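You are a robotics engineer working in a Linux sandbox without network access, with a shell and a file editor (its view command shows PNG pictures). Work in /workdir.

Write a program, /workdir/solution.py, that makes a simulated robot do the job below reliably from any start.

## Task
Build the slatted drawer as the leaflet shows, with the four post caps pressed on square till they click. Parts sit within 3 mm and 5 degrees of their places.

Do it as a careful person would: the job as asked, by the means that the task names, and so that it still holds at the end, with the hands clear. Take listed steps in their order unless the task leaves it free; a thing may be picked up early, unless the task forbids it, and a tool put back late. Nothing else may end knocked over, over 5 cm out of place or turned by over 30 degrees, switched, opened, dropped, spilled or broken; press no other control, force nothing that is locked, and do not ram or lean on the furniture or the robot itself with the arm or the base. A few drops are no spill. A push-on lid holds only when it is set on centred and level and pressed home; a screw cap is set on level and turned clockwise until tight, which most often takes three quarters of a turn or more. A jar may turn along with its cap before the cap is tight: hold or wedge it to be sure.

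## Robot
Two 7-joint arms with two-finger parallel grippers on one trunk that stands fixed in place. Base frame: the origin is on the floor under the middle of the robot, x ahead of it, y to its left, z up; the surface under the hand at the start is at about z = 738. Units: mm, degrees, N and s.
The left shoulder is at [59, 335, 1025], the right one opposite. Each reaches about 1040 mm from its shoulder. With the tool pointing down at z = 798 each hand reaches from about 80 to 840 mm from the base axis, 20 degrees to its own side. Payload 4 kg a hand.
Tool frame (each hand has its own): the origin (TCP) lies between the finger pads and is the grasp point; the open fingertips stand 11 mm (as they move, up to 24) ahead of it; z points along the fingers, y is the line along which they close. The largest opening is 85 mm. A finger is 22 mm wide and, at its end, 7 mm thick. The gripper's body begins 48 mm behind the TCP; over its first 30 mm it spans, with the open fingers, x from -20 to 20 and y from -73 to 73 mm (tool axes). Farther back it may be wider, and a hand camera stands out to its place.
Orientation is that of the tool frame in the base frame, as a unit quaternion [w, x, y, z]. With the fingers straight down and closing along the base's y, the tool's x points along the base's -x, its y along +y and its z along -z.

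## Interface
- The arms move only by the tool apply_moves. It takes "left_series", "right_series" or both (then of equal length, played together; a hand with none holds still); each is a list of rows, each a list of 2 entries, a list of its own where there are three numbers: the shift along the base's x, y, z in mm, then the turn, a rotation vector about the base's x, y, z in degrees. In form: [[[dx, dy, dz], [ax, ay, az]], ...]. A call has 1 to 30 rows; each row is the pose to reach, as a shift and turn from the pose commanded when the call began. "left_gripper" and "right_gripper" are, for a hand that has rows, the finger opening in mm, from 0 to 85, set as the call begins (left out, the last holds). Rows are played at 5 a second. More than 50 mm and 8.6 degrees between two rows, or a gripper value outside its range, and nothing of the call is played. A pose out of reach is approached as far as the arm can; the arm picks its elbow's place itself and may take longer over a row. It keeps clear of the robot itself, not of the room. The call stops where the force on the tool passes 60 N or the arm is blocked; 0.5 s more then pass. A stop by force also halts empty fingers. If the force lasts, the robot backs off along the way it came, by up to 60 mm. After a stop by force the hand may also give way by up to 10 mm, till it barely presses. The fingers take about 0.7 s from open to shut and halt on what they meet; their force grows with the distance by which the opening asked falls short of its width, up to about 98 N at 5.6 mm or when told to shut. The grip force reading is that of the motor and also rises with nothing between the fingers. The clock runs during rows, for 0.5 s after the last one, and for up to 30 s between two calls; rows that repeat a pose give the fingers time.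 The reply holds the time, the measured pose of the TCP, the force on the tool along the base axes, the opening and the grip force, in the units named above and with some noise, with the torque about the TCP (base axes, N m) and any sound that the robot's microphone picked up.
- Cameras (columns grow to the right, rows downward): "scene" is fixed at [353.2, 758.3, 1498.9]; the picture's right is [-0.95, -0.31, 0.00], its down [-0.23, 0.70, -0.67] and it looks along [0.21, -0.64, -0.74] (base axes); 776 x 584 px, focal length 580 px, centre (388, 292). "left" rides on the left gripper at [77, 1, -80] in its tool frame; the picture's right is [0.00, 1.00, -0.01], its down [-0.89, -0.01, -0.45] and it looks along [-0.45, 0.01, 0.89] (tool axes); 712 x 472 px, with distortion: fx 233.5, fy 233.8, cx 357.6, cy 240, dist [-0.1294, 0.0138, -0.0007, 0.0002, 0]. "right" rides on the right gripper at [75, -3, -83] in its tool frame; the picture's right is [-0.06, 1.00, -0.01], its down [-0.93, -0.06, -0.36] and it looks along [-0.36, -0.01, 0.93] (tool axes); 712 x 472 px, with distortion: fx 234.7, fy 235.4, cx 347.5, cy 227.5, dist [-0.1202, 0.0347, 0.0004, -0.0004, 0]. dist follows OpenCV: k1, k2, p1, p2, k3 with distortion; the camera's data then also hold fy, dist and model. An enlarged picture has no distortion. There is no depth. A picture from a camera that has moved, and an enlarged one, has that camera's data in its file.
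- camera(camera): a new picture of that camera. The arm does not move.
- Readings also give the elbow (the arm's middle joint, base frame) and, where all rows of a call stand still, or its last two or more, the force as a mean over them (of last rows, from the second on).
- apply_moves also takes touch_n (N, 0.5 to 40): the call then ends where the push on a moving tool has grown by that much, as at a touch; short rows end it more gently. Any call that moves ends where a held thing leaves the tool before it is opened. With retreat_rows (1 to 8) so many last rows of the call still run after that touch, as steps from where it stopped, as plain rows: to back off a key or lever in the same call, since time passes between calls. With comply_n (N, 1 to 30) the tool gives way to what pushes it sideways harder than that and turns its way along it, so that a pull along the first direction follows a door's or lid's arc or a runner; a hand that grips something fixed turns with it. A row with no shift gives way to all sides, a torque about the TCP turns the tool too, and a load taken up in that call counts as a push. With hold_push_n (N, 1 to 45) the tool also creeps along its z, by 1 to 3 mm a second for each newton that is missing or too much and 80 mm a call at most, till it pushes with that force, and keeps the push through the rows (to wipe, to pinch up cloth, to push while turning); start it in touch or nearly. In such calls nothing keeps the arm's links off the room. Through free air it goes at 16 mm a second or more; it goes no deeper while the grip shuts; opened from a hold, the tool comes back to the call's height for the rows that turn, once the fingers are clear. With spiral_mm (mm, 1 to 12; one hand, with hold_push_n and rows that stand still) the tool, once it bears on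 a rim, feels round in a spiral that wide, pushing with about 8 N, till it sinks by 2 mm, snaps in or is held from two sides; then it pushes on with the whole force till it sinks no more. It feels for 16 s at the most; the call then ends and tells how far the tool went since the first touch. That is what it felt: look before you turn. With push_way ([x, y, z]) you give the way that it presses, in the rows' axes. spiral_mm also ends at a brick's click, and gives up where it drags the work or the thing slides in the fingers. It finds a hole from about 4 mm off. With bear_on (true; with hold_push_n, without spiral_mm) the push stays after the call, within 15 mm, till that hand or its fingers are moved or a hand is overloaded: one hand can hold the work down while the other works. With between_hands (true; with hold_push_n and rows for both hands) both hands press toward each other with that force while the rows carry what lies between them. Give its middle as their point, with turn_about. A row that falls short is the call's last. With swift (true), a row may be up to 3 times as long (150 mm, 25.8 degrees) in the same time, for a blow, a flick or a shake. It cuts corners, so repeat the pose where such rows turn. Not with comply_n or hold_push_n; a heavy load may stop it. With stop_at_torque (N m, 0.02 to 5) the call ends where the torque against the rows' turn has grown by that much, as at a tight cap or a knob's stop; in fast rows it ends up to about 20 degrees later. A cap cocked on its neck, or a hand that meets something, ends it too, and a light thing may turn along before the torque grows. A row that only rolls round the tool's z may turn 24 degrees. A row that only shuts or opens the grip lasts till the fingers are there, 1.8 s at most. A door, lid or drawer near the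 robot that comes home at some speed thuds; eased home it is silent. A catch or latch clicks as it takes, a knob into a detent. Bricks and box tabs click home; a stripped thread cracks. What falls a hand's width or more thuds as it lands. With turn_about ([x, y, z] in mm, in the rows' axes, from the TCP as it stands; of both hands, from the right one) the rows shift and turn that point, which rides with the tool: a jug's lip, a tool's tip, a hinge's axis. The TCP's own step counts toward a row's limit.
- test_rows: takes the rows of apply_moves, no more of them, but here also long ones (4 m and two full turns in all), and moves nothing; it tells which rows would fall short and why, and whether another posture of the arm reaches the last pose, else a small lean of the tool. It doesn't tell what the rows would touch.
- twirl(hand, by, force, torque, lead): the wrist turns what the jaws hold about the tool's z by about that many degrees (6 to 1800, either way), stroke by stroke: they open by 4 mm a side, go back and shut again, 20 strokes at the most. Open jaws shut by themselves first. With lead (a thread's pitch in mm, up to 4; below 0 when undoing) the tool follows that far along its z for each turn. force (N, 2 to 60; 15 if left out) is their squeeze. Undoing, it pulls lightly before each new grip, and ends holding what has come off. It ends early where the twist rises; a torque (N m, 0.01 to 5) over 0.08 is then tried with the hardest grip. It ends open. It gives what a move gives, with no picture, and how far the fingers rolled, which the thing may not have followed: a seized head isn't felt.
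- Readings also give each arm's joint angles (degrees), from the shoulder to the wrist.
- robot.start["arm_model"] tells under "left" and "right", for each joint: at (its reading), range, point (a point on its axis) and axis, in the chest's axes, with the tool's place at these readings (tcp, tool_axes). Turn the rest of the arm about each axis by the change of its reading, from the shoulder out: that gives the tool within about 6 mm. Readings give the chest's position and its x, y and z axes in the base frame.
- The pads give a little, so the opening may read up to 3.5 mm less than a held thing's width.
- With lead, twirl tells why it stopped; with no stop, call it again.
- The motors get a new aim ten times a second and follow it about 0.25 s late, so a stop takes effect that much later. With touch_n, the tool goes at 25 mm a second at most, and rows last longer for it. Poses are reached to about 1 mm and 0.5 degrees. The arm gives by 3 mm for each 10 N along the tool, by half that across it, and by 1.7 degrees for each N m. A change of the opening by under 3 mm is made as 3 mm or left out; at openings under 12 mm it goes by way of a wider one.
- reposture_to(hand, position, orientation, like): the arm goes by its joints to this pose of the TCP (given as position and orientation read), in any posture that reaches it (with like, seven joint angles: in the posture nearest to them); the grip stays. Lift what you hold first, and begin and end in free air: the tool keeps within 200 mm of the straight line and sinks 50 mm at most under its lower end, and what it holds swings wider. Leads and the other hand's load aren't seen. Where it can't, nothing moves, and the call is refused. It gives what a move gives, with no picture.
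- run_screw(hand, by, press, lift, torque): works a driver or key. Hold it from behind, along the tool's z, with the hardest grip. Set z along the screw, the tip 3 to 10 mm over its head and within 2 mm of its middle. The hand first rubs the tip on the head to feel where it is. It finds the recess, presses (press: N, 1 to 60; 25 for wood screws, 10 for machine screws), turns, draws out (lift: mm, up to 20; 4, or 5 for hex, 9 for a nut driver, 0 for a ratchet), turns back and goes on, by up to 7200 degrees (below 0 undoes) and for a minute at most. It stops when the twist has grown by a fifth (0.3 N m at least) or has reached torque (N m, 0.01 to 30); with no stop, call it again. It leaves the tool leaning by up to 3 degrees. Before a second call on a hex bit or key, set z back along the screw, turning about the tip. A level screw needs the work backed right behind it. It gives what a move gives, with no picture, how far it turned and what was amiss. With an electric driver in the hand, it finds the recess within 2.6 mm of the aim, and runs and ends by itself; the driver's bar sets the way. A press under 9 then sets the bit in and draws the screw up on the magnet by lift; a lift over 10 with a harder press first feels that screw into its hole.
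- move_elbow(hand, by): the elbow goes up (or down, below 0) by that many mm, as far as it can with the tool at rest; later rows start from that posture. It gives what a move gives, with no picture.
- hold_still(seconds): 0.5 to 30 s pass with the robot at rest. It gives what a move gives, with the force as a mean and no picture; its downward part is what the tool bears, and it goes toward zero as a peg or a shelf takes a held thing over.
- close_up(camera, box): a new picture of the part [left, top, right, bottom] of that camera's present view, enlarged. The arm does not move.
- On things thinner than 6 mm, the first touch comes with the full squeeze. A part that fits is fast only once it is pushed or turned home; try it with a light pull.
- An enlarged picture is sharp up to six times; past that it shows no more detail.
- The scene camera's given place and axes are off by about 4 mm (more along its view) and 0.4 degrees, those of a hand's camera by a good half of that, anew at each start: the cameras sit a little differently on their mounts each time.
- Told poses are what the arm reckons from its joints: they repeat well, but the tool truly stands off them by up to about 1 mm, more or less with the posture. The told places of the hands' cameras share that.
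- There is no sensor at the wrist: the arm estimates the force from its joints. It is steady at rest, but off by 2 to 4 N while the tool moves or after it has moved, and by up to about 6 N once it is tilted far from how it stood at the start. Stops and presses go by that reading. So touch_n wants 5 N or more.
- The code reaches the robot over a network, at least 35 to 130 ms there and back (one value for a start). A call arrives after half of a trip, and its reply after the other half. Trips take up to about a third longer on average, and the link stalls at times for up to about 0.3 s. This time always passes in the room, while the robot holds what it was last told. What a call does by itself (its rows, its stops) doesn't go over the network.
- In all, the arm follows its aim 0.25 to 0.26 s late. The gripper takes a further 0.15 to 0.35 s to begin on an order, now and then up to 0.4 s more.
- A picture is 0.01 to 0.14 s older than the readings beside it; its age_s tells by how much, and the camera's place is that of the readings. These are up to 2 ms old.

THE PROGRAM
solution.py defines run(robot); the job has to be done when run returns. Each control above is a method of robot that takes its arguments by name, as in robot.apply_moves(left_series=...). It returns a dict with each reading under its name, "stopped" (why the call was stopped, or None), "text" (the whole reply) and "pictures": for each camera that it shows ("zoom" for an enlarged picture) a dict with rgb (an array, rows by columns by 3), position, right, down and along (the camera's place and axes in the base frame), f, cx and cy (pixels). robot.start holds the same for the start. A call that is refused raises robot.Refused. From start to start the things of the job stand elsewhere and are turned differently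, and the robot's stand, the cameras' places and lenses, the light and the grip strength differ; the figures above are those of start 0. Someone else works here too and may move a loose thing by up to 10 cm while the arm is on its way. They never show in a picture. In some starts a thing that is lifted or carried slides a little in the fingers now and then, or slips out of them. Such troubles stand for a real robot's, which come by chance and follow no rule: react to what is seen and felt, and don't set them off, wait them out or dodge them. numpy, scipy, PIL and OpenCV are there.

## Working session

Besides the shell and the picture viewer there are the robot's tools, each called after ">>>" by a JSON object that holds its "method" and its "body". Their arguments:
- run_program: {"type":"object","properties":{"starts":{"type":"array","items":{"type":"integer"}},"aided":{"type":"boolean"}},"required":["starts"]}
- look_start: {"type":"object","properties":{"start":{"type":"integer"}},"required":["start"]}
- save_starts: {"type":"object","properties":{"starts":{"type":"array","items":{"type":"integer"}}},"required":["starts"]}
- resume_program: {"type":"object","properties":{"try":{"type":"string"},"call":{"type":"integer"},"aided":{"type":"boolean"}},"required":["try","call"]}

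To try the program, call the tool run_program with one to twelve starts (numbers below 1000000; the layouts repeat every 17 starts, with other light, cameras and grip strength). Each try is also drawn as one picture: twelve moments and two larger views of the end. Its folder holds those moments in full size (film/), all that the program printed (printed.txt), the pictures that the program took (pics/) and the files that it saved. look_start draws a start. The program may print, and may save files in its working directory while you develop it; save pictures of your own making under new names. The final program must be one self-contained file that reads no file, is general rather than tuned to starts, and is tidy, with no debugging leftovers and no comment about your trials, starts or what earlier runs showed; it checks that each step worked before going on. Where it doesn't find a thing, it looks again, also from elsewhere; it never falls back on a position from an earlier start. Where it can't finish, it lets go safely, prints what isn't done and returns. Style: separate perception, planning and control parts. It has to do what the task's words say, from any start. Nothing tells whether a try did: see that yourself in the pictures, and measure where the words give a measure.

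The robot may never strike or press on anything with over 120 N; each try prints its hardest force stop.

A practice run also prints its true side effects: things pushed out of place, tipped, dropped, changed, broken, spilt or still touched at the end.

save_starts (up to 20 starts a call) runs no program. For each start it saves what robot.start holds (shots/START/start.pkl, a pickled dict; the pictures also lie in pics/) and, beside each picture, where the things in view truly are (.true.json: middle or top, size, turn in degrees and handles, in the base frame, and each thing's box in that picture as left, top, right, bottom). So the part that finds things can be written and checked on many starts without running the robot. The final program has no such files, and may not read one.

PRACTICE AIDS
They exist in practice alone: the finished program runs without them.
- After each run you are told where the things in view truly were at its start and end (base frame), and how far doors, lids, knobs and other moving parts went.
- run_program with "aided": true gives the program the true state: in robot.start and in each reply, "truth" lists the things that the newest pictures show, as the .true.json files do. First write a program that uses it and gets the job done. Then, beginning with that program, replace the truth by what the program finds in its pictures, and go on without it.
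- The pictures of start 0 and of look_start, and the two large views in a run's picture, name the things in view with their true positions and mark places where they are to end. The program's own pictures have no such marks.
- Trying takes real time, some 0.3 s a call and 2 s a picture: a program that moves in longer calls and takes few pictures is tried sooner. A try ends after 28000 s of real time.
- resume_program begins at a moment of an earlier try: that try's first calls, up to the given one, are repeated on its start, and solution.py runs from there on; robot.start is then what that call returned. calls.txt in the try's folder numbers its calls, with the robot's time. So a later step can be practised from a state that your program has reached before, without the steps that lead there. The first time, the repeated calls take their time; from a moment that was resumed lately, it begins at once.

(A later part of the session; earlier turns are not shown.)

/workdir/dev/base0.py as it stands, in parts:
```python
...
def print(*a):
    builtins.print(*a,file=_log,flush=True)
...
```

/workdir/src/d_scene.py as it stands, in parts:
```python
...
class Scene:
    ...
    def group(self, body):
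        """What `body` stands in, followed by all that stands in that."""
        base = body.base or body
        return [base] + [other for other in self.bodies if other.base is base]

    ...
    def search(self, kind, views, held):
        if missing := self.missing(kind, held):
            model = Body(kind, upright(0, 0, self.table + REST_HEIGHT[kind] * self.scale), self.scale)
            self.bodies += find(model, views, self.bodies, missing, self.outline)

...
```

```bash
cd /workdir && cat src/f_control.py; cat dev/tail.py; cat dev/sum.sh dev/story.sh
```

```text
# ======================================================================================
# Control
# ======================================================================================

class Trouble(Exception):
    """Something did not go as planned."""


class Hand:
    """Moves one arm, and remembers the pose that it was last told to take."""

    def __init__(self, robot, side):
        self.robot, self.side, self.reply = robot, side, robot.start
        self.arm, self.mount = Arm(side, robot.start), Mount()
        self.lens = robot.start["pictures"][side]
        self.camera = inverse(self.pose) @ camera_pose(self.lens)
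        self.aim, self.opening = self.pose, 85.0
        self.load = None        # the part that it holds, in the tool frame
        self.grip = None        # how it took that part
        self.setbacks = 0       # how many it has had with that part
        self.clicked = False    # whether a click was heard since this was last reset

    def reading(self, name):
        return self.reply[f"{self.side}_{name}"]

    @property
    def pose(self):
        w, x, y, z = self.reading("orientation")
        return frame(self.reading("position"), Rotation.from_quat([x, y, z, w]).as_matrix())

    @property
    def gap(self):
        return self.reading("finger_gap")

    @property
    def joints(self):
        return np.array(self.reading("joint angles"))

    def held(self):
        """The part that it holds, in the base frame."""
        return self.load.at(self.pose @ self.load.pose)

    def hold(self):
        """Its grip on the part that it holds, as that now lies."""
        return replace(self.grip, pose=inverse(self.load.pose))

    def boxes(self, housing=HOUSING_BOXES):
        return [box.placed(self.pose) for box in (*finger_boxes(self.gap), *housing)]

    def pads(self):
        """A frame between the finger pads, with y along their closing line, square to the held part."""
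        closing, axes = self.pose[:3, 1], self.held().pose[:3, :3].T
        ahead = unit(np.cross(closing, max([*axes, *-axes], key=self.pose[:3, 2].dot)))
        return frame(carry(self.pose, (fingertip(self.gap) - PAD) * Z),
                     np.column_stack([ahead, closing, np.cross(ahead, closing)]))

    def look(self, points=None, blinds=()):
        """An enlarged picture of `points`, or of all that the fingers leave in view."""
        size = np.array(np.shape(self.lens["rgb"])[1::-1])
        low, high = size * (0.085, 0), size * (0.915, 0.83)
        if points is not None:
            local = carry(inverse(self.pose @ self.camera), points)
            rays = np.clip(local[:, :2] / np.maximum(local[:, 2:], 1), -1.3, 1.3)
            square, (k1, k2) = (rays ** 2).sum(1, keepdims=True), self.lens.get("dist", (0, 0))[:2]
            pixels = (self.lens["cx"], self.lens["cy"]) + self.lens["f"] * rays * (1 + k1 * square + k2 * square ** 2)
            low = np.clip(pixels.min(axis=0) - 20, low, high - 120)
            high = np.clip(pixels.max(axis=0) + 20, low + 120, high)
        reply = self.robot.close_up(camera=self.side, box=[int(edge) for edge in (*low, *high)])
        return View(reply["pictures"]["zoom"], self.mount, [*self.boxes(housing=()), *blinds])

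    def play(self, poses, opening=None, **options):
        """Plays poses as rows. Returns whether the arm was stopped on the way."""
        if opening is not None and opening != self.opening:
            options[f"{self.side}_gripper"] = self.opening = float(opening)
        for some in np.array_split(np.array(poses), (len(poses) + 27) // 28):
            rows = [[(pose[:3, 3] - self.aim[:3, 3]).tolist(),
                     turn_vector(pose[:3, :3] @ self.aim[:3, :3].T).tolist()] for pose in some]
            self.reply = self.robot.apply_moves(**{f"{self.side}_series": rows}, **options)
            options.pop(f"{self.side}_gripper", None)
            self.clicked |= bool(re.search("heard.*(click|snap)", self.reply["text"]))
            if self.reply["stopped"]:
                reached = self.pose
                on_path = min(subdivide([self.aim, *some], 0.5, 0.5),
                              key=lambda pose: sum(difference(pose, reached)))
                self.aim = on_path if sum(difference(on_path, reached)) < 4 else reached
                return True
            self.aim = some[-1]
        return False

    def follow(self, poses, opening=None):
        """Goes through free air along poses."""
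        for path in (poses, poses[-1:]):
            stopped = self.play([*pace([self.aim, *path]), path[-1]], opening)
            if stopped:
                self.set_fingers(self.opening)
            self.check_load()
            if stopped:
                break
            arrived = np.all(np.less(difference(self.pose, self.aim), (2.5, 1.5)))
            self.aim = blend(self.aim, self.pose, 0.25 if arrived else 1.0)
            if arrived:
                return
        raise Trouble(f"the {self.side} hand did not get where it was sent")

    def feel(self, goal, force, stride=4.0):
        """Goes straight toward `goal`, and returns whether a touch ended that."""
        touched = self.play([*subdivide([self.aim, goal], stride, 2)[1:], goal], touch_n=force)
        self.check_load()
        return touched

    def wiggle(self, radius):
        """Pushes down lightly and rubs once round a small circle."""
        centre = raised(self.aim, self.pose[2, 3] - self.aim[2, 3] - 3.5)
        circle = [shifted(centre, radius * turn(angle * Z) @ X) for angle in range(0, 400, 30)]
        self.play([blend(self.aim, centre, 0.5), centre, *circle, centre])
        self.check_load()

    def press(self):
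        """Presses down, harder each time, until it clicks; takes the push off after each try."""
        for force in (12, 20, 30, 40):
            if not self.clicked:
                touch = self.aim
                self.feel(raised(touch, -1.1 * force), force, 2)
                DEBUG("  pressed", force, self.clicked, np.round(self.pose[:3, 3] - touch[:3, 3], 1), self.reading("ft_force"), self.reply["stopped"] is not None)
                self.play(subdivide([self.aim, raised(touch, self.pose[2, 3] - touch[2, 3])], 10, 2)[1:])
        return self.clicked

    def set_fingers(self, opening):
        self.play([self.aim] * 3, opening)

    def clasp(self, part, grip):
        """Feels its way in to a part and grips it. Returns the part as it lies in the tool frame."""
        tool = part.pose @ grip.pose
        if self.feel(tool, 7) and self.feel(tool, 9) and carry(inverse(tool), self.pose[:3, 3])[2] < -4:
            raise Trouble(f"the fingers met something over a {part.kind}")
        self.set_fingers(0)
        self.grip, self.setbacks = grip, 0
        DEBUG("  gripped", self.gap, round(grip.width, 1), self.reading("grasp_force"), self.reading("ft_force"))
        if not -4 < self.gap - grip.width < 2:
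            raise Trouble(f"the {self.side} hand's grip failed")
        return part.at(frame(carry(inverse(self.pose), tool[:3, 3]) * (X + Z)) @ inverse(grip.pose))

    def withdraw(self, opening, distance):
        """Opens the fingers and backs off along them."""
        self.load = None
        self.set_fingers(opening)
        self.follow([self.arm.clamp(backed(self.aim, distance))])

    def check_load(self):
        if self.load and self.gap < self.grip.width - 5:
            kind, self.load = self.load.kind, None
            raise Trouble(f"a {kind} slipped out of the {self.side} hand")

    def relax(self):
        """Brings an elbow that has drifted aside back up, in free air."""
        easy = self.arm.posture(self.aim)
        if np.abs(self.joints - easy).max() > 40:
            x, y, z, w = Rotation.from_matrix(self.aim[:3, :3]).as_quat().tolist()
            try:
                self.reply = self.robot.reposture_to(hand=self.side, position=self.aim[:3, 3].tolist(),
                                                     orientation=[w, x, y, z], like=easy.tolist())
            except self.robot.Refused:
                self.reply = self.robot.move_elbow(hand=self.side, by=200)
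            self.aim = self.pose


# ---------------- development harness ----------------
import pickle, time, traceback, os
_state = dict(t=0, n=0, truth=[], pic=0)
_log = None
def DEBUG(*a):
    print('%3d %6.1f' % (_state['n'], _state['t']), *a, file=_log, flush=True)
def TWIST(T): return '[%.1f %.1f %.1f | %.1f %.1f %.1f]' % (*T[:3, 3], *turn_vector(T[:3, :3]))
def MOTION(M, body): return TWIST(frame(carry(M, body.middle()) - body.middle(), M[:3, :3]))
def CHECK(body, axes=np.eye(4)):
    T = [t for t in _state['truth'] if t['name'] == body.kind]
    if T:
        t = min(T, key=lambda t: norm(body.middle() - t['centre']))
        if norm(body.middle() - t['centre']) < 28:
            return 'err(%.1f %.1f %.1f, %.1f tilt %s)' % (*(body.middle() - t['centre']) @ axes[:3, :3], wrap(yaw_of(body.pose) - t['yaw'], body.shape.symmetry), t['tilt'])
    return 'at(%.0f %.0f %.0f, %.0f)' % (*body.middle(), yaw_of(body.pose))
def VERDICT():
    T = _state['truth']; b = [t for t in T if t['name'] == BOTTOM]
    if not b: return 'no truth'
    b = b[0]; sc = sum(b['size'][:2]) / 430
    B = Body(BOTTOM, upright(*b['centre'][:2], b['centre'][2] + 9 * sc, b['yaw']), sc); out = []
    seats = [s for step in building_steps(B) for s in step]
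    for t in T:
        if t['name'] in KIT:
            m = min((Body(s.kind, s.pose, sc) for s in seats if s.kind == t['name']), key=lambda m: norm(m.middle() - t['centre']))
            out.append((round(norm(m.middle() - t['centre']), 1), round(abs(wrap(yaw_of(m.pose) - t['yaw'], m.shape.symmetry))), t['tilt'], t['name']))
    return 'n=%d worst shift %s yaw %s tilt %s' % (len(out), *[' '.join(map(str, (max(out, key=lambda o: o[k])[k], max(out, key=lambda o: o[k])[3]))) for k in range(3)])
def TRUESCALE(): return ['true %.4f %s' % (sum(t['size'][:2]) / 430, t['foot_top_z']) for t in _state['truth'] if t['name'] == BOTTOM]
def SHOW(*a): return ''
_plain = ('left_', 'right_', 'chest', 't:', 'left joints allow', 'right joints allow')
class Taped:
    def __init__(s, robot):
        s.robot = robot; s.start = robot.start; s.Refused = robot.Refused; s.tape = open('tape.pkl', 'wb'); s.keep('start', {}, robot.start)
    def keep(s, name, kw, r):
        r = dict(r); r['pictures'] = {k: dict(p, rgb=cv2.imencode('.png', np.asarray(p['rgb'], 'u1'))[1]) for k, p in r.get('pictures', {}).items()}
        if name == 'close_up': r['snap'] = snapshot()
        pickle.dump((name, kw, r), s.tape); s.tape.flush(); note(name, kw, r)
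    def __getattr__(s, name):
        def call(**kw):
            try: r = getattr(s.robot, name)(**kw)
            except s.Refused as e:
                DEBUG('REFUSED', name, e); pickle.dump((name, kw, str(e)), s.tape); raise
            s.keep(name, kw, r); return r
        return call
def snapshot():
    import sys
    f = sys._getframe(); names = []; B = None; loc = {}
    while f:
        if isinstance(f.f_locals.get('self'), Builder):
            B = f.f_locals['self']; names.append(f.f_code.co_name)
            for k in ('part', 'spot'):
                if k in f.f_locals: loc.setdefault(k, f.f_locals[k])
        f = f.f_back
    if B is None: return None
    S = B.scene; ix = lambda b: S.bodies.index(b) if b in S.bodies else None
    sp = lambda s: s and (s.kind, ix(s.base), s.local.copy(), s.depth)
    return dict(where=names, table=S.table, scale=S.scale, outline=S.outline, part=ix(loc.get('part')), spot=sp(loc.get('spot')),
                bodies=[(b.kind, b.pose.copy(), b.scale, sp(b.spot), b in S.built.values()) for b in S.bodies],
                hands={h.side: (h.mount.correction.copy(), h.load and (h.load.kind, h.load.pose.copy()), h.pose, h.gap) for h in B.hands})
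def note(name, kw, r):
    _state['n'] += name != 'start'; _state['t'] = r.get('t', _state['t'])
    if r.get('truth'): _state['truth'] = r['truth']
    odd = [l for l in r['text'].split('\n') if l and not l.startswith(_plain) and 'as much as was asked' not in l]
    if name not in ('close_up', 'camera', 'start') and (odd or name != 'apply_moves'): DEBUG('   !', name, ' / '.join(odd)[:300])
_run = run
def run(robot):
    global _log
    _log = open('log.txt', 'w'); c0 = time.process_time()
    try: _run(Taped(robot))
    except Exception: DEBUG(traceback.format_exc()); print(traceback.format_exc()[-300:])
    DEBUG('END cpu', round(time.process_time() - c0), VERDICT())
#!/bin/bash
for r in /workdir/runs/$1*; do echo "== ${r##*/} snaps $(grep -c 'heard: snap' $r/log.txt) $(grep END $r/log.txt | cut -c16-)"; grep -E "TROUBLE|!|side view|Error|REFUSED|HANDOVER|admit|pick up|close in" $r/log.txt | grep -vE "heard: (snap|thud)$|reposture_to $" | sed -E 's/side view \[[^]]*\]/side view/; s/; the commanded.*//' | cut -c1-150; done
#!/bin/bash
for p in "$@"; do for r in /workdir/runs/$p*; do echo "== ${r##*/}"; grep -E "TROUBLE|!|side view|examine|Error|Enough:|REFUSED|HANDOVER|admit|pick up|close in|DRAG|dragged|TRANSFER" $r/log.txt | grep -vE "heard: (snap|thud)$|reposture_to $" | sed -E 's/side view \[[^]]*\]/side view/; s/; the commanded.*//; s/\] err\([^)]*\) err/] err/' | cut -c1-140 | head -${N:-30}; done; done
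```

```bash
cd /workdir && cat > dev/t30.py <<'E'
import re,glob,numpy as np
rows=[]
for f in sorted(glob.glob('runs/02[3-7]_*/log.txt')):
    last=None
    for l in open(f):
        m=re.search(r'load (.*?) ([\d.]+) \[(\S+) (\S+) (\S+) \| (\S+) (\S+) (\S+)\]\s*$',l)
        if m: last=(m.group(1),float(m.group(2)),float(m.group(5)),float(m.group(7))); h=None; rows.append([f[5:-8],*last,None])
        m=re.search(r'sunk (.*?) \(.* to (\S+) ',l)
        if m and last and m.group(1)==last[0]: rows[-1][-1]=float(m.group(2))
for k in sorted({r[1] for r in rows}):
    R=np.array([r[2:] for r in rows if r[1]==k and r[-1] is not None and r[-1]<9],float)
    s=R[:,0]>=0.7
    print(k,len(R),s.sum(),'z pct',np.percentile(R[s,1],[0,2,10,50,90,98,100]).round(1),'h',np.percentile(R[s,3],[0,2,10,50,90,98,100]).round(1),'h-z',np.percentile(R[s,3]-R[s,1],[0,2,10,50,90,98,100]).round(1))
    for r in R[np.abs(R[:,1])>2]: print('   ',r)
E
python3 dev/t30.py
```

```text
divider 57 57 z pct [-6.9 -6.6 -1.3  0.4  4.5  6.2  7.2] h [-0.8 -0.6 -0.2  0.4  1.6  5.7  7. ] h-z [-6.3 -5.  -3.3  0.4  3.   6.1  8. ]
    [0.99 3.9  0.4  0.1 ]
    [0.96 4.1  0.5  4.4 ]
    [ 1.  -5.7 -0.   0.4]
    [ 0.95 -6.1  -0.4  -0.3 ]
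    [0.97 5.4  2.9  0.4 ]
    [1.  7.2 0.6 0.9]
    [ 0.97 -2.5   0.1   1.2 ]
    [1.  4.1 0.2 0.2]
    [ 0.96 -6.9   0.1  -0.8 ]
    [ 1.  -6.7 -0.2  1.3]
    [ 0.96  6.3  -0.6   7.  ]
    [ 0.99  5.1  -1.6   5.9 ]
    [ 0.96  4.5  -2.1   0.1 ]
    [ 1.   4.5 -3.7  1.6]
    [ 1.   5.  -1.7  0.2]
long slat 119 119 z pct [-5.9 -3.4 -2.   0.6  3.4  7.2  7.8] h [-1.5 -1.1 -0.5  0.7  1.6  5.9  7.6] h-z [-6.3 -3.6 -1.8  0.1  2.5  4.2  7.5]
    [1.  3.5 1.3 1.2]
    [1.  4.1 0.4 1.1]
    [ 0.87  4.5  -0.3   0.5 ]
    [ 0.97  3.9   0.3  -0.7 ]
    [ 0.88 -5.2  -0.4  -1.  ]
    [0.81 3.4  0.9  1.4 ]
    [0.87 2.1  1.1  0.5 ]
    [ 1.   2.1 -1.4  0.7]
    [0.96 3.4  1.1  1.6 ]
    [ 0.92  5.5  -0.6   6.2 ]
    [ 0.99 -2.2  -0.4   0.6 ]
    [ 1.  -3.1 -0.4  1. ]
    [ 0.97  4.3  -0.3   5.4 ]
    [ 0.97 -3.3  -0.1  -0.1 ]
    [ 0.89 -2.9   2.    0.6 ]
    [ 0.96 -2.7   2.1   1.5 ]
    [ 0.92  2.5  -2.8   2.6 ]
    [0.99 2.5  0.5  0.2 ]
    [ 0.9  3.1 -1.9  0.6]
    [ 0.83  2.2  -0.2   0.5 ]
    [ 0.94 -3.4   0.3  -0.4 ]
    [ 0.93 -5.9   2.6   1.6 ]
    [0.95 6.5  1.8  4.7 ]
    [0.99 7.8  1.5  7.6 ]
    [0.98 2.7  1.   1.7 ]
    [0.99 3.1  0.9  1.2 ]
    [ 0.91 -2.3  -0.9  -0.6 ]
    [0.9 2.4 0.2 0.1]
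    [0.93 7.7  1.8  7.1 ]
    [0.95 3.   0.6  4.1 ]
    [0.94 7.6  0.4  1.3 ]
    [1.  2.4 0.4 1. ]
    [ 0.99  2.8  -1.1   1.  ]
    [ 0.89 -2.8  -0.6  -0.1 ]
    [0.95 2.2  0.   1.6 ]
    [ 0.95  3.9  -0.9   1.  ]
    [ 1.  -2.5 -0.2  0.8]
    [ 0.99 -3.   -0.1   2.1 ]
short slat 121 121 z pct [-7.1 -2.8 -1.1 -0.3  1.2  5.   5.4] h [-1.3 -0.9 -0.5  0.3  2.1  5.5  6.2] h-z [-2.3 -1.1 -0.2  0.5  1.7  5.   9. ]
    [ 0.99  4.5  -0.3   5.7 ]
    [1.  4.1 0.9 5.1]
    [0.99 5.4  0.3  5.5 ]
    [0.99 5.4  0.6  6.2 ]
    [0.98 4.   0.2  4.1 ]
    [0.99 3.2  0.8  2.2 ]
    [ 0.94 -4.8   0.9   2.1 ]
    [ 1.  -2.8  1.5  0.5]
    [1.  2.4 0.3 2.7]
    [0.99 2.2  2.7  0.7 ]
    [ 0.98  5.3  -0.2   5.5 ]
    [0.98 4.   0.7  4.5 ]
    [ 0.99 -2.7   0.6  -0.1 ]
    [ 0.95 -2.6  -0.4   1.5 ]
    [ 0.9 -7.1 -1.3  1.9]
    [0.98 2.9  2.2  0.6 ]
```

```bash
cd /workdir && grep -n "TAB\b" src/b_models.py | head -5; awk '/TRANSFER divider.*seat/{p=1} /TRANSFER post cap/{if(p)exit} p' runs/027_start234/log.txt | grep -v lengthwise | sed -E 's/side view \[[^]]*\]/side view/' | cut -c1-150 | head -60
```

```text
19:DIVIDER_HEIGHT, TAB = 75.0, 12.0
24:REST_HEIGHT = {POST: HOLDER_FLOOR + TENON, DIVIDER: RACK_FLOOR + TAB, LONG: RACK_FLOOR - EAR,
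111:    DIVIDER: board_shape("green", [(40, -TAB), (40, 0), (64.6, 0), (64.6, DIVIDER_HEIGHT)],
112:                         [((-64.6, 64.6), (0, DIVIDER_HEIGHT)), ((-40, 40), (-TAB, 10))]),
215:            [Spot(DIVIDER, bottom, upright(0, 0, 0, 90), 2 * SLAT_HEIGHT + TAB)],
260  541.2 TRANSFER divider left tilt 0 cost 1.3 seat [0. 0. 0.]
262  547.6   track short rack 0.91 0.86 [-0.3 0.7 -1.0 | -0.0 -0.3 -0.3] [0.1 0.1 0.2] 
262  547.6   pinpoint divider 1.0 1.0 [-0.2 -0.5 -0.0 | 0.0 0.0 -0.1] [0.3 0.1] err(0.7 0.6 -0.2, -0.0 tilt 0) 
265  552.8   gripped 7.8 7.6 32.7 [0.5, -1.2, -0.1]
268  559.0   load divider 0.96 [-0.4 -0.1 6.3 | -0.0 -0.6 -0.1]
268  559.0   track drawer bottom 0.75 0.7 [0.0 0.2 -2.1 | 0.0 -0.1 -0.1] [0.  0.1 0.1] 
271  568.6   sunk divider (0, 0) [1.2] to 15.7 [-0.2 -0.1] [0.3, -0.8, -1.0]
272  570.5   sunk divider (0, 0) [1.2] to 7.0 [ 0.1 -0.1] [0.1, -0.2, -0.4]
273  571.8   sunk divider (0, 0) [1.2] to 6.9 [ 0.3 -0.2] [0.6, 0.4, -1.3]
275  576.9   sunk divider (0, 0) [] to 7.0 [ 0.2 -0.2] [0.6, -2.0, 0.1]
280  589.7   side view 0.98 [0.2 0.2 6.0 | -0.5 -0.8 -0.5]
280  589.7   examine 0.0 [0.0 -4.3 -4.3 | 0.0 0.0 0.0]  err(0.2 0.3 -0.8, 1.1 tilt 45)
283  596.5   load divider 0.99 [-0.4 0.2 5.1 | 0.0 -1.6 0.1]
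283  596.5   track drawer bottom 0.79 0.75 [0.2 -0.4 -2.2 | -0.0 -0.0 -0.0] [0.1 0.1 0.1] 
286  606.5   sunk divider (0, 0) [1.2] to 6.3 [ 0.5 -0.2] [0.7, 0.2, 1.0]
287  607.8   sunk divider (0, 0) [1.2] to 6.3 [ 0.4 -0.2] [0.6, 1.3, 0.5]
289  612.9   sunk divider (0, 0) [] to 5.9 [ 0.2 -0.2] [0.2, 0.5, -0.4]
294  625.7   side view 0.97 [0.4 -0.3 5.2 | -0.4 -0.7 -0.4]
294  625.7   examine 0.0 [-0.0 -3.7 -3.6 | 0.0 0.0 0.0]  err(0.3 0.4 0.4, 0.9 tilt 45)
297  632.4   load divider 0.99 [-0.2 -0.1 0.5 | 0.0 -1.5 0.0]
297  632.4   track drawer bottom 0.79 0.76 [-0.1 -0.0 -2.3 | 0.0 0.0 0.0] [0.1 0.1 0.1] 
300  642.3   sunk divider (1.5, 0) [1.2] to 10.8 [-0.2  0.3] [0.6, -0.2, 0.1]
301  643.6   sunk divider (1.5, 0) [1.2] to 10.8 [-0.3 -0. ] [0.8, 0.4, 0.5]
303  648.9   sunk divider (1.5, 0) [] to 9.7 [-0.9  0.6] [0.9, 0.5, -0.6]
308  661.5   side view 0.98 [0.3 -0.1 -0.0 | -0.3 -0.8 -0.7]
308  661.5   examine 0.0 [0.0 0.0 0.0 | 0.0 0.0 0.0]  err(0.4 -0.1 -0.2, 1.1 tilt 45)
311  668.2   load divider 0.99 [-0.3 -0.1 0.7 | 0.0 -1.5 -0.0]
311  668.2   track drawer bottom 0.75 0.71 [0.2 0.2 -2.4 | 0.0 0.0 -0.0] [0.1 0.1 0.1] 
313  672.8   sunk divider (-1.5, 0) [1.2] to 81.6 [ 0.1 -0.5] [0.5, 1.0, -0.5]
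314  674.1   sunk divider (-1.5, 0) [1.2] to 80.5 [ 0.5 -0.9] [-0.2, 0.1, -2.0]
318  683.0   side view 0.98 [0.6 0.8 0.4 | -0.2 -2.4 -0.6]
318  683.0   examine 0.0 [-1.1 -0.3 -0.3 | -0.0 1.7 -1.7]  err(0.5 0.1 -0.1, 0.5 tilt 45)
321  689.7   load divider 1.0 [-0.5 0.1 0.7 | -0.0 -0.8 0.0]
321  689.7   track drawer bottom 0.85 0.78 [-0.4 0.0 -2.5 | -0.0 0.1 0.0] [0.1 0.1 0.1] 
324  700.5   sunk divider (0, 1.5) [1.2] to 0.7 [0.4 0.4] [1.7, 0.2, -0.7]
327  703.5   track drawer bottom 0.8 0.78 [-0.2 -0.0 -1.8 | -0.1 0.1 -0.0] [0.  0.  0.1] 
327  703.5   confirm divider 0.99 0.99 0.7 0.1 err(0.2 -0.5 0.3, 0.3 tilt 0) 
```

```bash
cd /workdir && cat src/d_scene.py
```

```text
# ---- Keeping track of the scene ------------------------------------------------------

def stands_in(part, spot):
    offset = carry(inverse(spot.pose), part.pose[:3, 3])
    return part.tilt() < 5 and np.all(np.abs(offset) < (40 if part.kind in BOARDS else 8, 8, 20))


def spot_of(part, fixture):
    """The slot of `fixture` in which `part` stands, if any."""
    return next((spot for spot in slots_of(fixture, part.kind) if stands_in(part, spot)), None)


class Scene:
    """What is known of the table and of the things on it."""

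    def __init__(self):
        self.bodies, self.built = [], {}
        self.bottom, self.scale = None, 1.0
        self.table, self.outline = 738.0, None
        self.mishaps = []       # the tool's poses at both ends of the transfers that went wrong

    def set_bottom(self, bottom):
        self.bodies = [bottom] + [body for body in self.bodies if body is not self.bottom]
        self.bottom, self.table, self.scale = bottom, bottom.foot(), bottom.scale

    def loose(self, kind):
        """The things of a kind that stand as the kit is laid out, or that wait in the drawer."""
        return [body for body in self.apart_from([*self.built.values(), *self.strays()]) if body.kind == kind]

    def strays(self):
        """The parts that lie where they fell."""
        return [part for part in self.bodies if part.kind in KIT and not part.base
                and (part.kind != CAP or part.tilt() > 3 or part.foot() > self.table + 3)]

    def group(self, body):
        """What `body` stands in, followed by all that stands in that."""
        base = body.base or body
        return [base] + [other for other in self.bodies if other.base is base]

    def apart_from(self, bodies):
        return [body for body in self.bodies if body not in bodies]

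    def move(self, bodies, motion):
        for body in bodies:
            body.pose = motion @ body.pose

    def in_sight(self, part, eye):
        """Whether most of a part can be seen from `eye`."""
        points = part.bounds().outline(8)
        hidden = [box.hides(eye, points) for other in self.apart_from(self.group(part)) for box in other.boxes()]
        return np.any(hidden, axis=0).mean() < 0.4

    def finished(self):
        """The scene with the whole drawer standing in it."""
        scene = copy(self)
        scene.bodies = self.bodies + [Body(seat.kind, seat.pose, self.scale, seat) for seat in self.seats()]
        return scene

    def calibrate(self, views, mounts, top):
        """Fits the cameras' mounts and the kit's size to the bottom, whose `top` was felt.

        Each view alone puts the bottom somewhere; the mounts' shifts and the size that
        reconcile these places are the start for a fit to all views at once.
        """
        count = 4 + 3 * len(mounts)
        rows = [np.eye(count)[2:3] * 3, np.eye(count)[3:] / 4]
        values, yaws = [[3 * top], np.zeros(count - 3)], []
        showing = [view for view in views if view.shows(self.bottom.bounds().outline(20), []).mean() > 0.55]
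        for view in showing:
            alone = fit([self.bottom], [view], (9, 9, 9, 0.1, 0.1, 1), (12, 12, 15, 0, 0, 0))
            seen = alone.motion @ self.bottom.pose
            if alone.support > 0.6:
                rows.append(np.column_stack([np.eye(3), view.pose[:3, 3] - seen[:3, 3],
                                             *[-view.pose[:3, :3] * (view.mount is m) for m in mounts]]))
                values.append(seen[:3, 3])
                yaws.append(wrap(yaw_of(seen) - yaw_of(self.bottom.pose)))
        if len(yaws) < max(4, 0.85 * len(showing)):
            return False
        rows, values, weights = np.vstack(rows), np.concatenate(values), 1.0
        for _ in range(6):
            answer = np.linalg.lstsq((rows.T * weights).T, values * weights)[0]
            weights = 1 / np.sqrt(1 + ((rows @ answer - values) / 2) ** 2)
        for mount, shift in zip(mounts, answer[4:].reshape(-1, 3)):
            mount.correction = mount.correction @ frame(shift)
        guess = Body(BOTTOM, upright(*answer[:2], top, yaw_of(self.bottom.pose) + np.median(yaws)),
                     self.scale * (1 + answer[3]))
        DEBUG("calibration start", round(guess.scale, 4), np.round(answer, 1), "top", top)
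        fine = fit([guess], views, (5, 5, 0.3, 0, 0, 2), growth=0.03, mounts=mounts)
        for mount, correction in fine.corrections.items():
            mount.correction = correction
        self.set_bottom(Body(BOTTOM, fine.motion @ guess.pose, guess.scale * fine.growth))
        DEBUG("calibration", round(self.scale, 4), round(self.table, 1), round(fine.support, 2), *[TWIST(m.correction) for m in mounts], CHECK(self.bottom), TRUESCALE())
        return fine.support > 0.6

    def track(self, body, views, screens=()):
        """Follows a small shift of the group that `body` belongs to. False if it isn't there."""
        group = self.group(body)
        self.move(group, frame((self.table - group[0].foot()) * Z))
        result = fit_resting(group, views, [*self.apart_from(group), *screens], 6, 3 if group[1:] else 6)
        DEBUG("  track", group[0].kind, round(result.support, 2), round(result.firmness, 2), MOTION(result.motion, body), np.round(result.spread[:3], 1), SHOW(views, group, result.motion, screens))
        if result.sound:
            self.move(group, result.motion)
        return result.sound

    def track_led(self, rack, handle, views):
        """Finds a rack that was slid by `handle`, and that may have strayed along that part's slot."""
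        rest = [body for body in self.group(rack) if body is not handle]
        result = fit(rest, views, (12, 2, 0.7, 0.1, 0.1, 3), (24, 2, 0, 0, 0, 3), self.apart_from(rest))
        DEBUG("  track led", round(result.support, 2), round(result.firmness, 2), MOTION(result.motion, rack), SHOW(views, rest, result.motion))
        if result.sound:
            self.move(rest, result.motion)
        return result.sound

    def pinpoint(self, part, views):
        """Fits a standing part closely. False if it isn't there."""
        others = self.apart_from([part])
        if part.kind in BOARDS:
            result = fit_lengthwise(part, views, (7, 1.5, 0, 0, 0, 3), (7, 1.5, 0, 0, 0, 1.5), others)
        else:
            result = fit([part], views, (1.5, 1.5, 0, 0, 0, 3), (1.5, 1.5, 0, 0, 0, 6), others)
        DEBUG("  pinpoint", part.kind, round(result.support, 2), round(result.firmness, 2), MOTION(result.motion, part), np.round(result.spread[:2], 1), CHECK(part.at(result.motion @ part.pose)), SHOW(views, [part], result.motion))
        if result.sound:
            self.move([part], result.motion)
        return result.sound

    def confirm(self, part, views):
        """Whether a part is seen to stand where it is thought to."""
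        result = fit([part], views, (0.7, 0.7, 1, 0.4, 0.4, 0.4), None, self.apart_from([part]))
        shift, angle = difference(result.motion @ part.bounds().pose, part.bounds().pose)
        DEBUG("  confirm", part.kind, round(result.support, 2), round(result.firmness, 2), round(shift, 1), round(angle, 1), CHECK(part), SHOW(views, [part], result.motion))
        return result.support > 0.48 and shift < 5.5 and angle < 4

    def grooves_agree(self, part, views):
        """Whether a post's grooves face as was thought; if not, its pose is put right."""
        if part.kind != POST:
            return True
        yaw, margin = groove_turn(part, views, self.apart_from([part]))
        if yaw and margin > 0.22:
            part.pose = part.pose @ upright(0, 0, 0, yaw)
            return False
        return True

    def forget(self, bodies):
        self.bodies = self.apart_from(bodies)
        self.built = {seat: part for seat, part in self.built.items() if part not in bodies}

    def review(self, views):
        """Follows what has shifted a little, and forgets what is no longer where it was."""
        self.forget(self.strays())
        if not self.track(self.bottom, views):
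            self.follow_bottom(views)
        for base in [body for body in self.bodies if not body.base and body.kind not in (BOTTOM, LEAFLET)]:
            if not self.track(base, views):
                self.forget(self.group(base))
        self.forget([part for part in self.bodies if part.base and not self.confirm(part, views)])

    def follow_bottom(self, views):
        """Finds the bottom anew after it was moved, with all that stands in it."""
        seen = find_bottom(views, self.table, self.scale, 0.7, 0)
        if seen:
            yaw = wrap(yaw_of(seen.pose) - yaw_of(self.bottom.pose), 180) + yaw_of(self.bottom.pose)
            self.move(self.group(self.bottom), upright(*seen.pose[:3, 3], yaw) @ inverse(self.bottom.pose))

    def take_stock(self, views, held=()):
        """Searches `views` for the parts that are neither known nor `held`, and for their fixtures."""
        if self.outline is None:
            self.outline = find_table(views, self.table, self.bottom.middle())
        for kind in FIXTURE_FOR:
            self.search(kind, views, held)
        for post in self.strays():
            if post.kind == POST:
                post.pose = post.pose @ upright(0, 0, 0, groove_turn(post, views, self.apart_from([post]))[0])
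        for kind in (HOLDER, LONG_RACK, SHORT_RACK):
            parts = [body for body in self.bodies if FIXTURE_FOR.get(body.kind) == kind and not body.base]
            if parts and not self.loose(kind):
                self.bodies += filter(None, [self.find_fixture(kind, parts, views)])
            for part, fixture in itertools.product(parts, self.loose(kind)):
                part.spot = spot_of(part, fixture)
            self.forget([part for part in parts if not part.base])
        self.search(CAP, views, held)
        for cap in self.loose(CAP):
            cap.pose = right_way_round(cap, views, ()).pose
        DEBUG("stock", *["\n   " + body.kind + " " + CHECK(body) for body in self.bodies])

    def missing(self, kind, held=()):
        return KIT[kind] - sum(body.kind == kind for body in (*self.bodies, *held))

    def search(self, kind, views, held):
        if missing := self.missing(kind, held):
            model = Body(kind, upright(0, 0, self.table + REST_HEIGHT[kind] * self.scale), self.scale)
            self.bodies += find(model, views, self.bodies, missing, self.outline)

    def suspects(self, kind, views, hints=()):
        return find_strays(Body(kind, np.eye(4), self.scale), views, self, hints)

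    def admit(self, part, views):
        """Takes a suspect on as a known part, if close `views` bear it out."""
        part, support = laid_level(right_way_round(part, views, self.bodies), views, self.bodies, self.table)
        DEBUG("  admit", part.kind, round(support, 2), round(part.tilt()), CHECK(part))
        if support > 0.75:
            for spot in self.vacant(self.seats(part.kind) + self.slots(part.kind)):
                if stands_in(part, spot) and abs(part.pose[2, 3] - spot.pose[2, 3]) < 5:
                    part.spot = spot
            self.bodies.append(part)
        return support > 0.75

    def find_fixture(self, kind, parts, views):
        """Finds the holder or rack in which most of `parts` stand."""
        model, guesses = Body(kind, np.eye(4), self.scale), []
        for part in parts:
            yaws = [yaw_of(part.pose)]
            if kind == HOLDER:
                yaws = [heading(other.middle() - part.middle()) for other in parts if other is not part]
                yaws = yaws or [yaw_of(part.pose) + a + b for a in (0, 90) for b in (-6, 0, 6)]
            for yaw, slot in itertools.product(yaws, slots_of(model, part.kind)):
                guess = model.at(upright(*part.pose[:2, 3], self.table, yaw) @ upright(*-slot.pose[:2, 3], 0))
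                filled = sum(spot_of(other, guess) is not None for other in parts)
                if all(norm(guess.middle() - old.middle()) > 6 or abs(wrap(yaw - yaw_of(old.pose), 180)) > 3
                       for _, old in guesses):
                    guesses.append((filled, guess))
        most, best, best_score = max(filled for filled, _ in guesses), None, 0.8
        doubt = (2, 5, 0, 0, 0, 3) if kind == HOLDER else (6, 0, 0, 0, 0, 1)
        for guess in [guess for filled, guess in guesses if filled == most]:
            for along in (0,) if kind == HOLDER else (0, -11, 11, -22, 22):
                fixture = guess.at(guess.pose @ frame(along * X))
                result = fit([fixture], views, doubt, doubt, self.bodies)
                if result.support + result.firmness > best_score:
                    best, best_score = fixture.at(result.motion @ fixture.pose), result.support + result.firmness
        DEBUG("fixture", kind, most, round(best_score, 2), *[np.round(carry(inverse(best.pose), part.pose[:3, 3]) / self.scale) for part in parts if best])
        return best

    def occupant(self, spot):
        return next((part for part in self.bodies if part.kind in KIT and stands_in(part, spot)), None)

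    def vacant(self, spots):
        return [spot for spot in spots if not self.occupant(spot)]

    def free_places(self, near, radius, count):
        """Places on the table, between the known things and `radius` clear of them."""
        outline = cv2.convexHull(np.float32([body.pose[:2, 3] for body in self.bodies]))
        grid = np.array([(x, y, self.table + 10) for x in range(260, 720, 20) for y in range(-500, 520, 20)
                         if cv2.pointPolygonTest(outline, (x, y), False) >= 0]).reshape(-1, 3)
        clear = np.min([body.bounds().distance(grid) for body in self.bodies], axis=0)
        places = []
        for place in sorted(grid[clear > radius], key=lambda place: norm(place[:2] - near[:2])):
            if len(places) < count and all(norm(place - other) > 80 for other in places):
                places.append(place)
        return [place[:2] for place in places]

    def seats(self, kind=None):
        return [seat for step in building_steps(self.bottom) for seat in step if kind in (None, seat.kind)]

    def slots(self, kind):
        return [slot for fixture in self.loose(FIXTURE_FOR.get(kind)) for slot in slots_of(fixture, kind)]

    def stores(self, kind, near):
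        """Where a part can be put by: in its fixture or, for a cap, on the table `near` a place."""
        if kind == CAP:
            return [spot for place in self.free_places(near, 45, 4)
                    for spot in Spot(CAP, None, upright(*place, self.table), 0).turns(45)]
        return [spot for slot in self.vacant(self.slots(kind)) for spot in slot.turns(90 if kind == POST else 180)]

    def stopovers(self, seat):
        """Where a part on its way to `seat` can be set down and gripped anew."""
        spots = self.stores(seat.kind, np.array([450, seat.pose[1, 3] / 2]))
        alike = [spot for spot in self.seats(seat.kind) if spot.depth == seat.depth and seat.kind != CAP]
        return spots + [spot for other in self.vacant(alike)
                        for spot in other.turns(90 if seat.kind == POST else 180)]
```

```bash
cd /workdir && cat > dev/t30.py <<'E'
import re,glob,numpy as np
rows=[]
for f in sorted(glob.glob('runs/0[12]*_*/log.txt')):
    last=None
    for l in open(f):
        m=re.search(r'load (.*?) ([\d.]+) \[(\S+) (\S+) (\S+) \| (\S+) (\S+) (\S+)\]',l)
        if m: last=(m.group(1),float(m.group(2)),float(m.group(5)),float(m.group(7))); h=None; rows.append([f[5:-8],*last,None])
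        m=re.search(r'sunk (.*?) \(.* to (\S+) ',l)
        if m and last and m.group(1)==last[0]: rows[-1][-1]=float(m.group(2))
for k in sorted({r[1] for r in rows}):
    R=[r for r in rows if r[1]==k and r[-1] is not None]
    print(k,len(R))
    print('  ',sorted((r[-1],r[3]) for r in R if 4.5<=r[-1]<16))
E
python3 dev/t30.py; sed -n 1,60p src/b_models.py
```

```text
corner post 409
   [(9.7, 0.2), (9.9, 0.9), (10.0, 3.1), (10.1, 0.8), (10.2, 1.7), (10.3, -0.2), (10.4, 0.4), (10.6, 0.2), (10.6, 0.4), (10.7, -2.8), (10.7, 0.3), (10.8, 0.5), (10.9, -0.5), (10.9, 0.0), (10.9, 0.8), (11.0, -0.6), (11.0, -0.1), (11.0, 0.0), (11.0, 1.0), (11.2, 0.4), (11.2, 1.2), (11.3, -0.4), (11.3, -0.0), (11.3, 0.8), (11.3, 0.9), (11.4, -0.3), (11.4, 0.1), (11.4, 1.0), (11.5, -0.5), (11.5, 0.3), (11.5, 0.4), (11.6, -0.3), (11.8, 0.2), (11.9, 0.4), (11.9, 0.8), (11.9, 1.0), (12.0, -0.6), (12.0, 0.4), (12.0, 0.4), (12.5, 0.4), (12.7, 0.2), (13.0, -0.0), (13.0, 0.5), (13.1, -0.1), (13.1, 0.5), (13.2, 0.3), (13.2, 0.7), (13.2, 1.1), (13.4, 0.1), (13.4, 12.2), (13.7, -0.2), (13.7, 1.1), (14.2, 1.5), (14.3, 0.2), (15.7, -1.0)]
divider 93
   [(4.5, -0.4), (5.3, 4.1), (5.3, 4.6), (5.9, 5.1), (7.0, 6.3), (9.7, 0.5), (11.6, 4.7)]
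long slat 314
   [(4.7, -1.7), (4.7, 6.5), (5.4, 4.3), (6.2, 5.5), (7.1, 7.7), (7.6, 7.8), (9.4, 1.7), (10.3, -6.0), (13.3, -7.5), (13.5, -3.5), (14.0, -5.4), (14.9, -0.5), (15.5, -9.0), (15.6, -3.5)]
post cap 222
   [(6.3, 0.3), (6.8, 0.3), (6.9, 0.2), (7.0, 0.1), (7.0, 0.6), (7.0, 0.7), (7.1, -0.4), (7.1, -0.1), (7.1, -0.1), (7.1, 0.0), (7.1, 0.0), (7.1, -0.0), (7.1, 0.1), (7.1, 0.1), (7.1, 0.3), (7.1, 0.5), (7.2, -0.1), (7.2, 0.1), (7.2, 0.2), (7.2, 0.4), (7.3, -0.3), (7.3, 0.1), (7.4, -1.0), (7.4, -0.0), (7.4, 0.1), (7.4, 1.8), (7.5, -0.5), (7.6, -0.5), (7.7, -0.1), (7.9, -0.4), (8.1, -0.7)]
short slat 286
   [(4.5, 4.0), (5.1, 4.1), (5.5, 5.3), (5.5, 5.4), (5.7, 4.5), (6.2, 5.4), (9.2, 0.8), (10.9, 1.0), (15.4, 4.3), (15.6, 1.0), (15.9, 0.6), (15.9, 1.6)]


# ======================================================================================
# Models: the kit at its nominal size (a start scales all of it by one factor), the gripper
# ======================================================================================

BOTTOM, POST, LONG, SHORT, DIVIDER, CAP = (
    "drawer bottom", "corner post", "long slat", "short slat", "divider", "post cap")
LEAFLET, HOLDER, LONG_RACK, SHORT_RACK = "leaflet", "post holder", "long rack", "short rack"
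POST_FOOT = "post's tenon"
KIT = {POST: 4, DIVIDER: 1, LONG: 4, SHORT: 4, CAP: 4}
BOARDS = (LONG, SHORT, DIVIDER)
FIXTURE_FOR = {POST: HOLDER, LONG: LONG_RACK, SHORT: SHORT_RACK, DIVIDER: SHORT_RACK}

PLATE = 18.0                # thickness of the bottom and of the post holder
SOCKET = (116.0, 71.0)      # a socket's middle, from the bottom's middle
POST_HEIGHT, TENON, STUD = 90.7, 14.0, 8.0
SLAT_HEIGHT, EAR = 45.0, 4.0
DIVIDER_HEIGHT, TAB = 75.0, 12.0
CAP_HEIGHT = 14.0
RACK_FLOOR, RACK_HEIGHT, RACK_PITCH = 16.0, 28.0, 34.0
HOLDER_FLOOR, HOLDER_PITCH = 6.0, 58.0
LEAFLET_SLOPE = 60.0
REST_HEIGHT = {POST: HOLDER_FLOOR + TENON, DIVIDER: RACK_FLOOR + TAB, LONG: RACK_FLOOR - EAR,
               SHORT: RACK_FLOOR - EAR, CAP: 0.0}      # of a part's origin, as the kit is laid out


@dataclass
class Edge:
    """A convex edge between two faces, rounded with `radius`."""
    start: np.ndarray
    end: np.ndarray
    normals: tuple
    radius: float


@dataclass
class Shape:
    material: str
    boxes: list
    edges: list = field(default_factory=list)
    symmetry: float = 180.0     # the smallest turn about z that leaves the shape as it is


def rectangle(half_x, half_y, x=0.0, y=0.0):
    return [(x + i * half_x, y + j * half_y) for i, j in ((1, -1), (1, 1), (-1, 1), (-1, -1))]


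def rim_edges(outline, level, facing, radius, axes=np.eye(3)):
    """The edges round a flat face, given by its anticlockwise outline (clockwise for a hole)."""
    corners = [np.array([*corner, level]) @ axes for corner in outline]
    return [Edge(a, b, (facing * axes[2], unit(np.cross(b - a, axes[2]))), radius)
            for a, b in zip(corners, corners[1:] + corners[:1])]


def prism_edges(outline, low, high, radius, axes=np.eye(3)):
    under = rim_edges(outline, low, -1, radius, axes)
    over = rim_edges(outline, high, 1, radius, axes)
    sides = [(under[i - 1].normals[1], under[i].normals[1]) for i in range(len(outline))]
    return under + over + [Edge(a.start, b.start, normals, radius)
```

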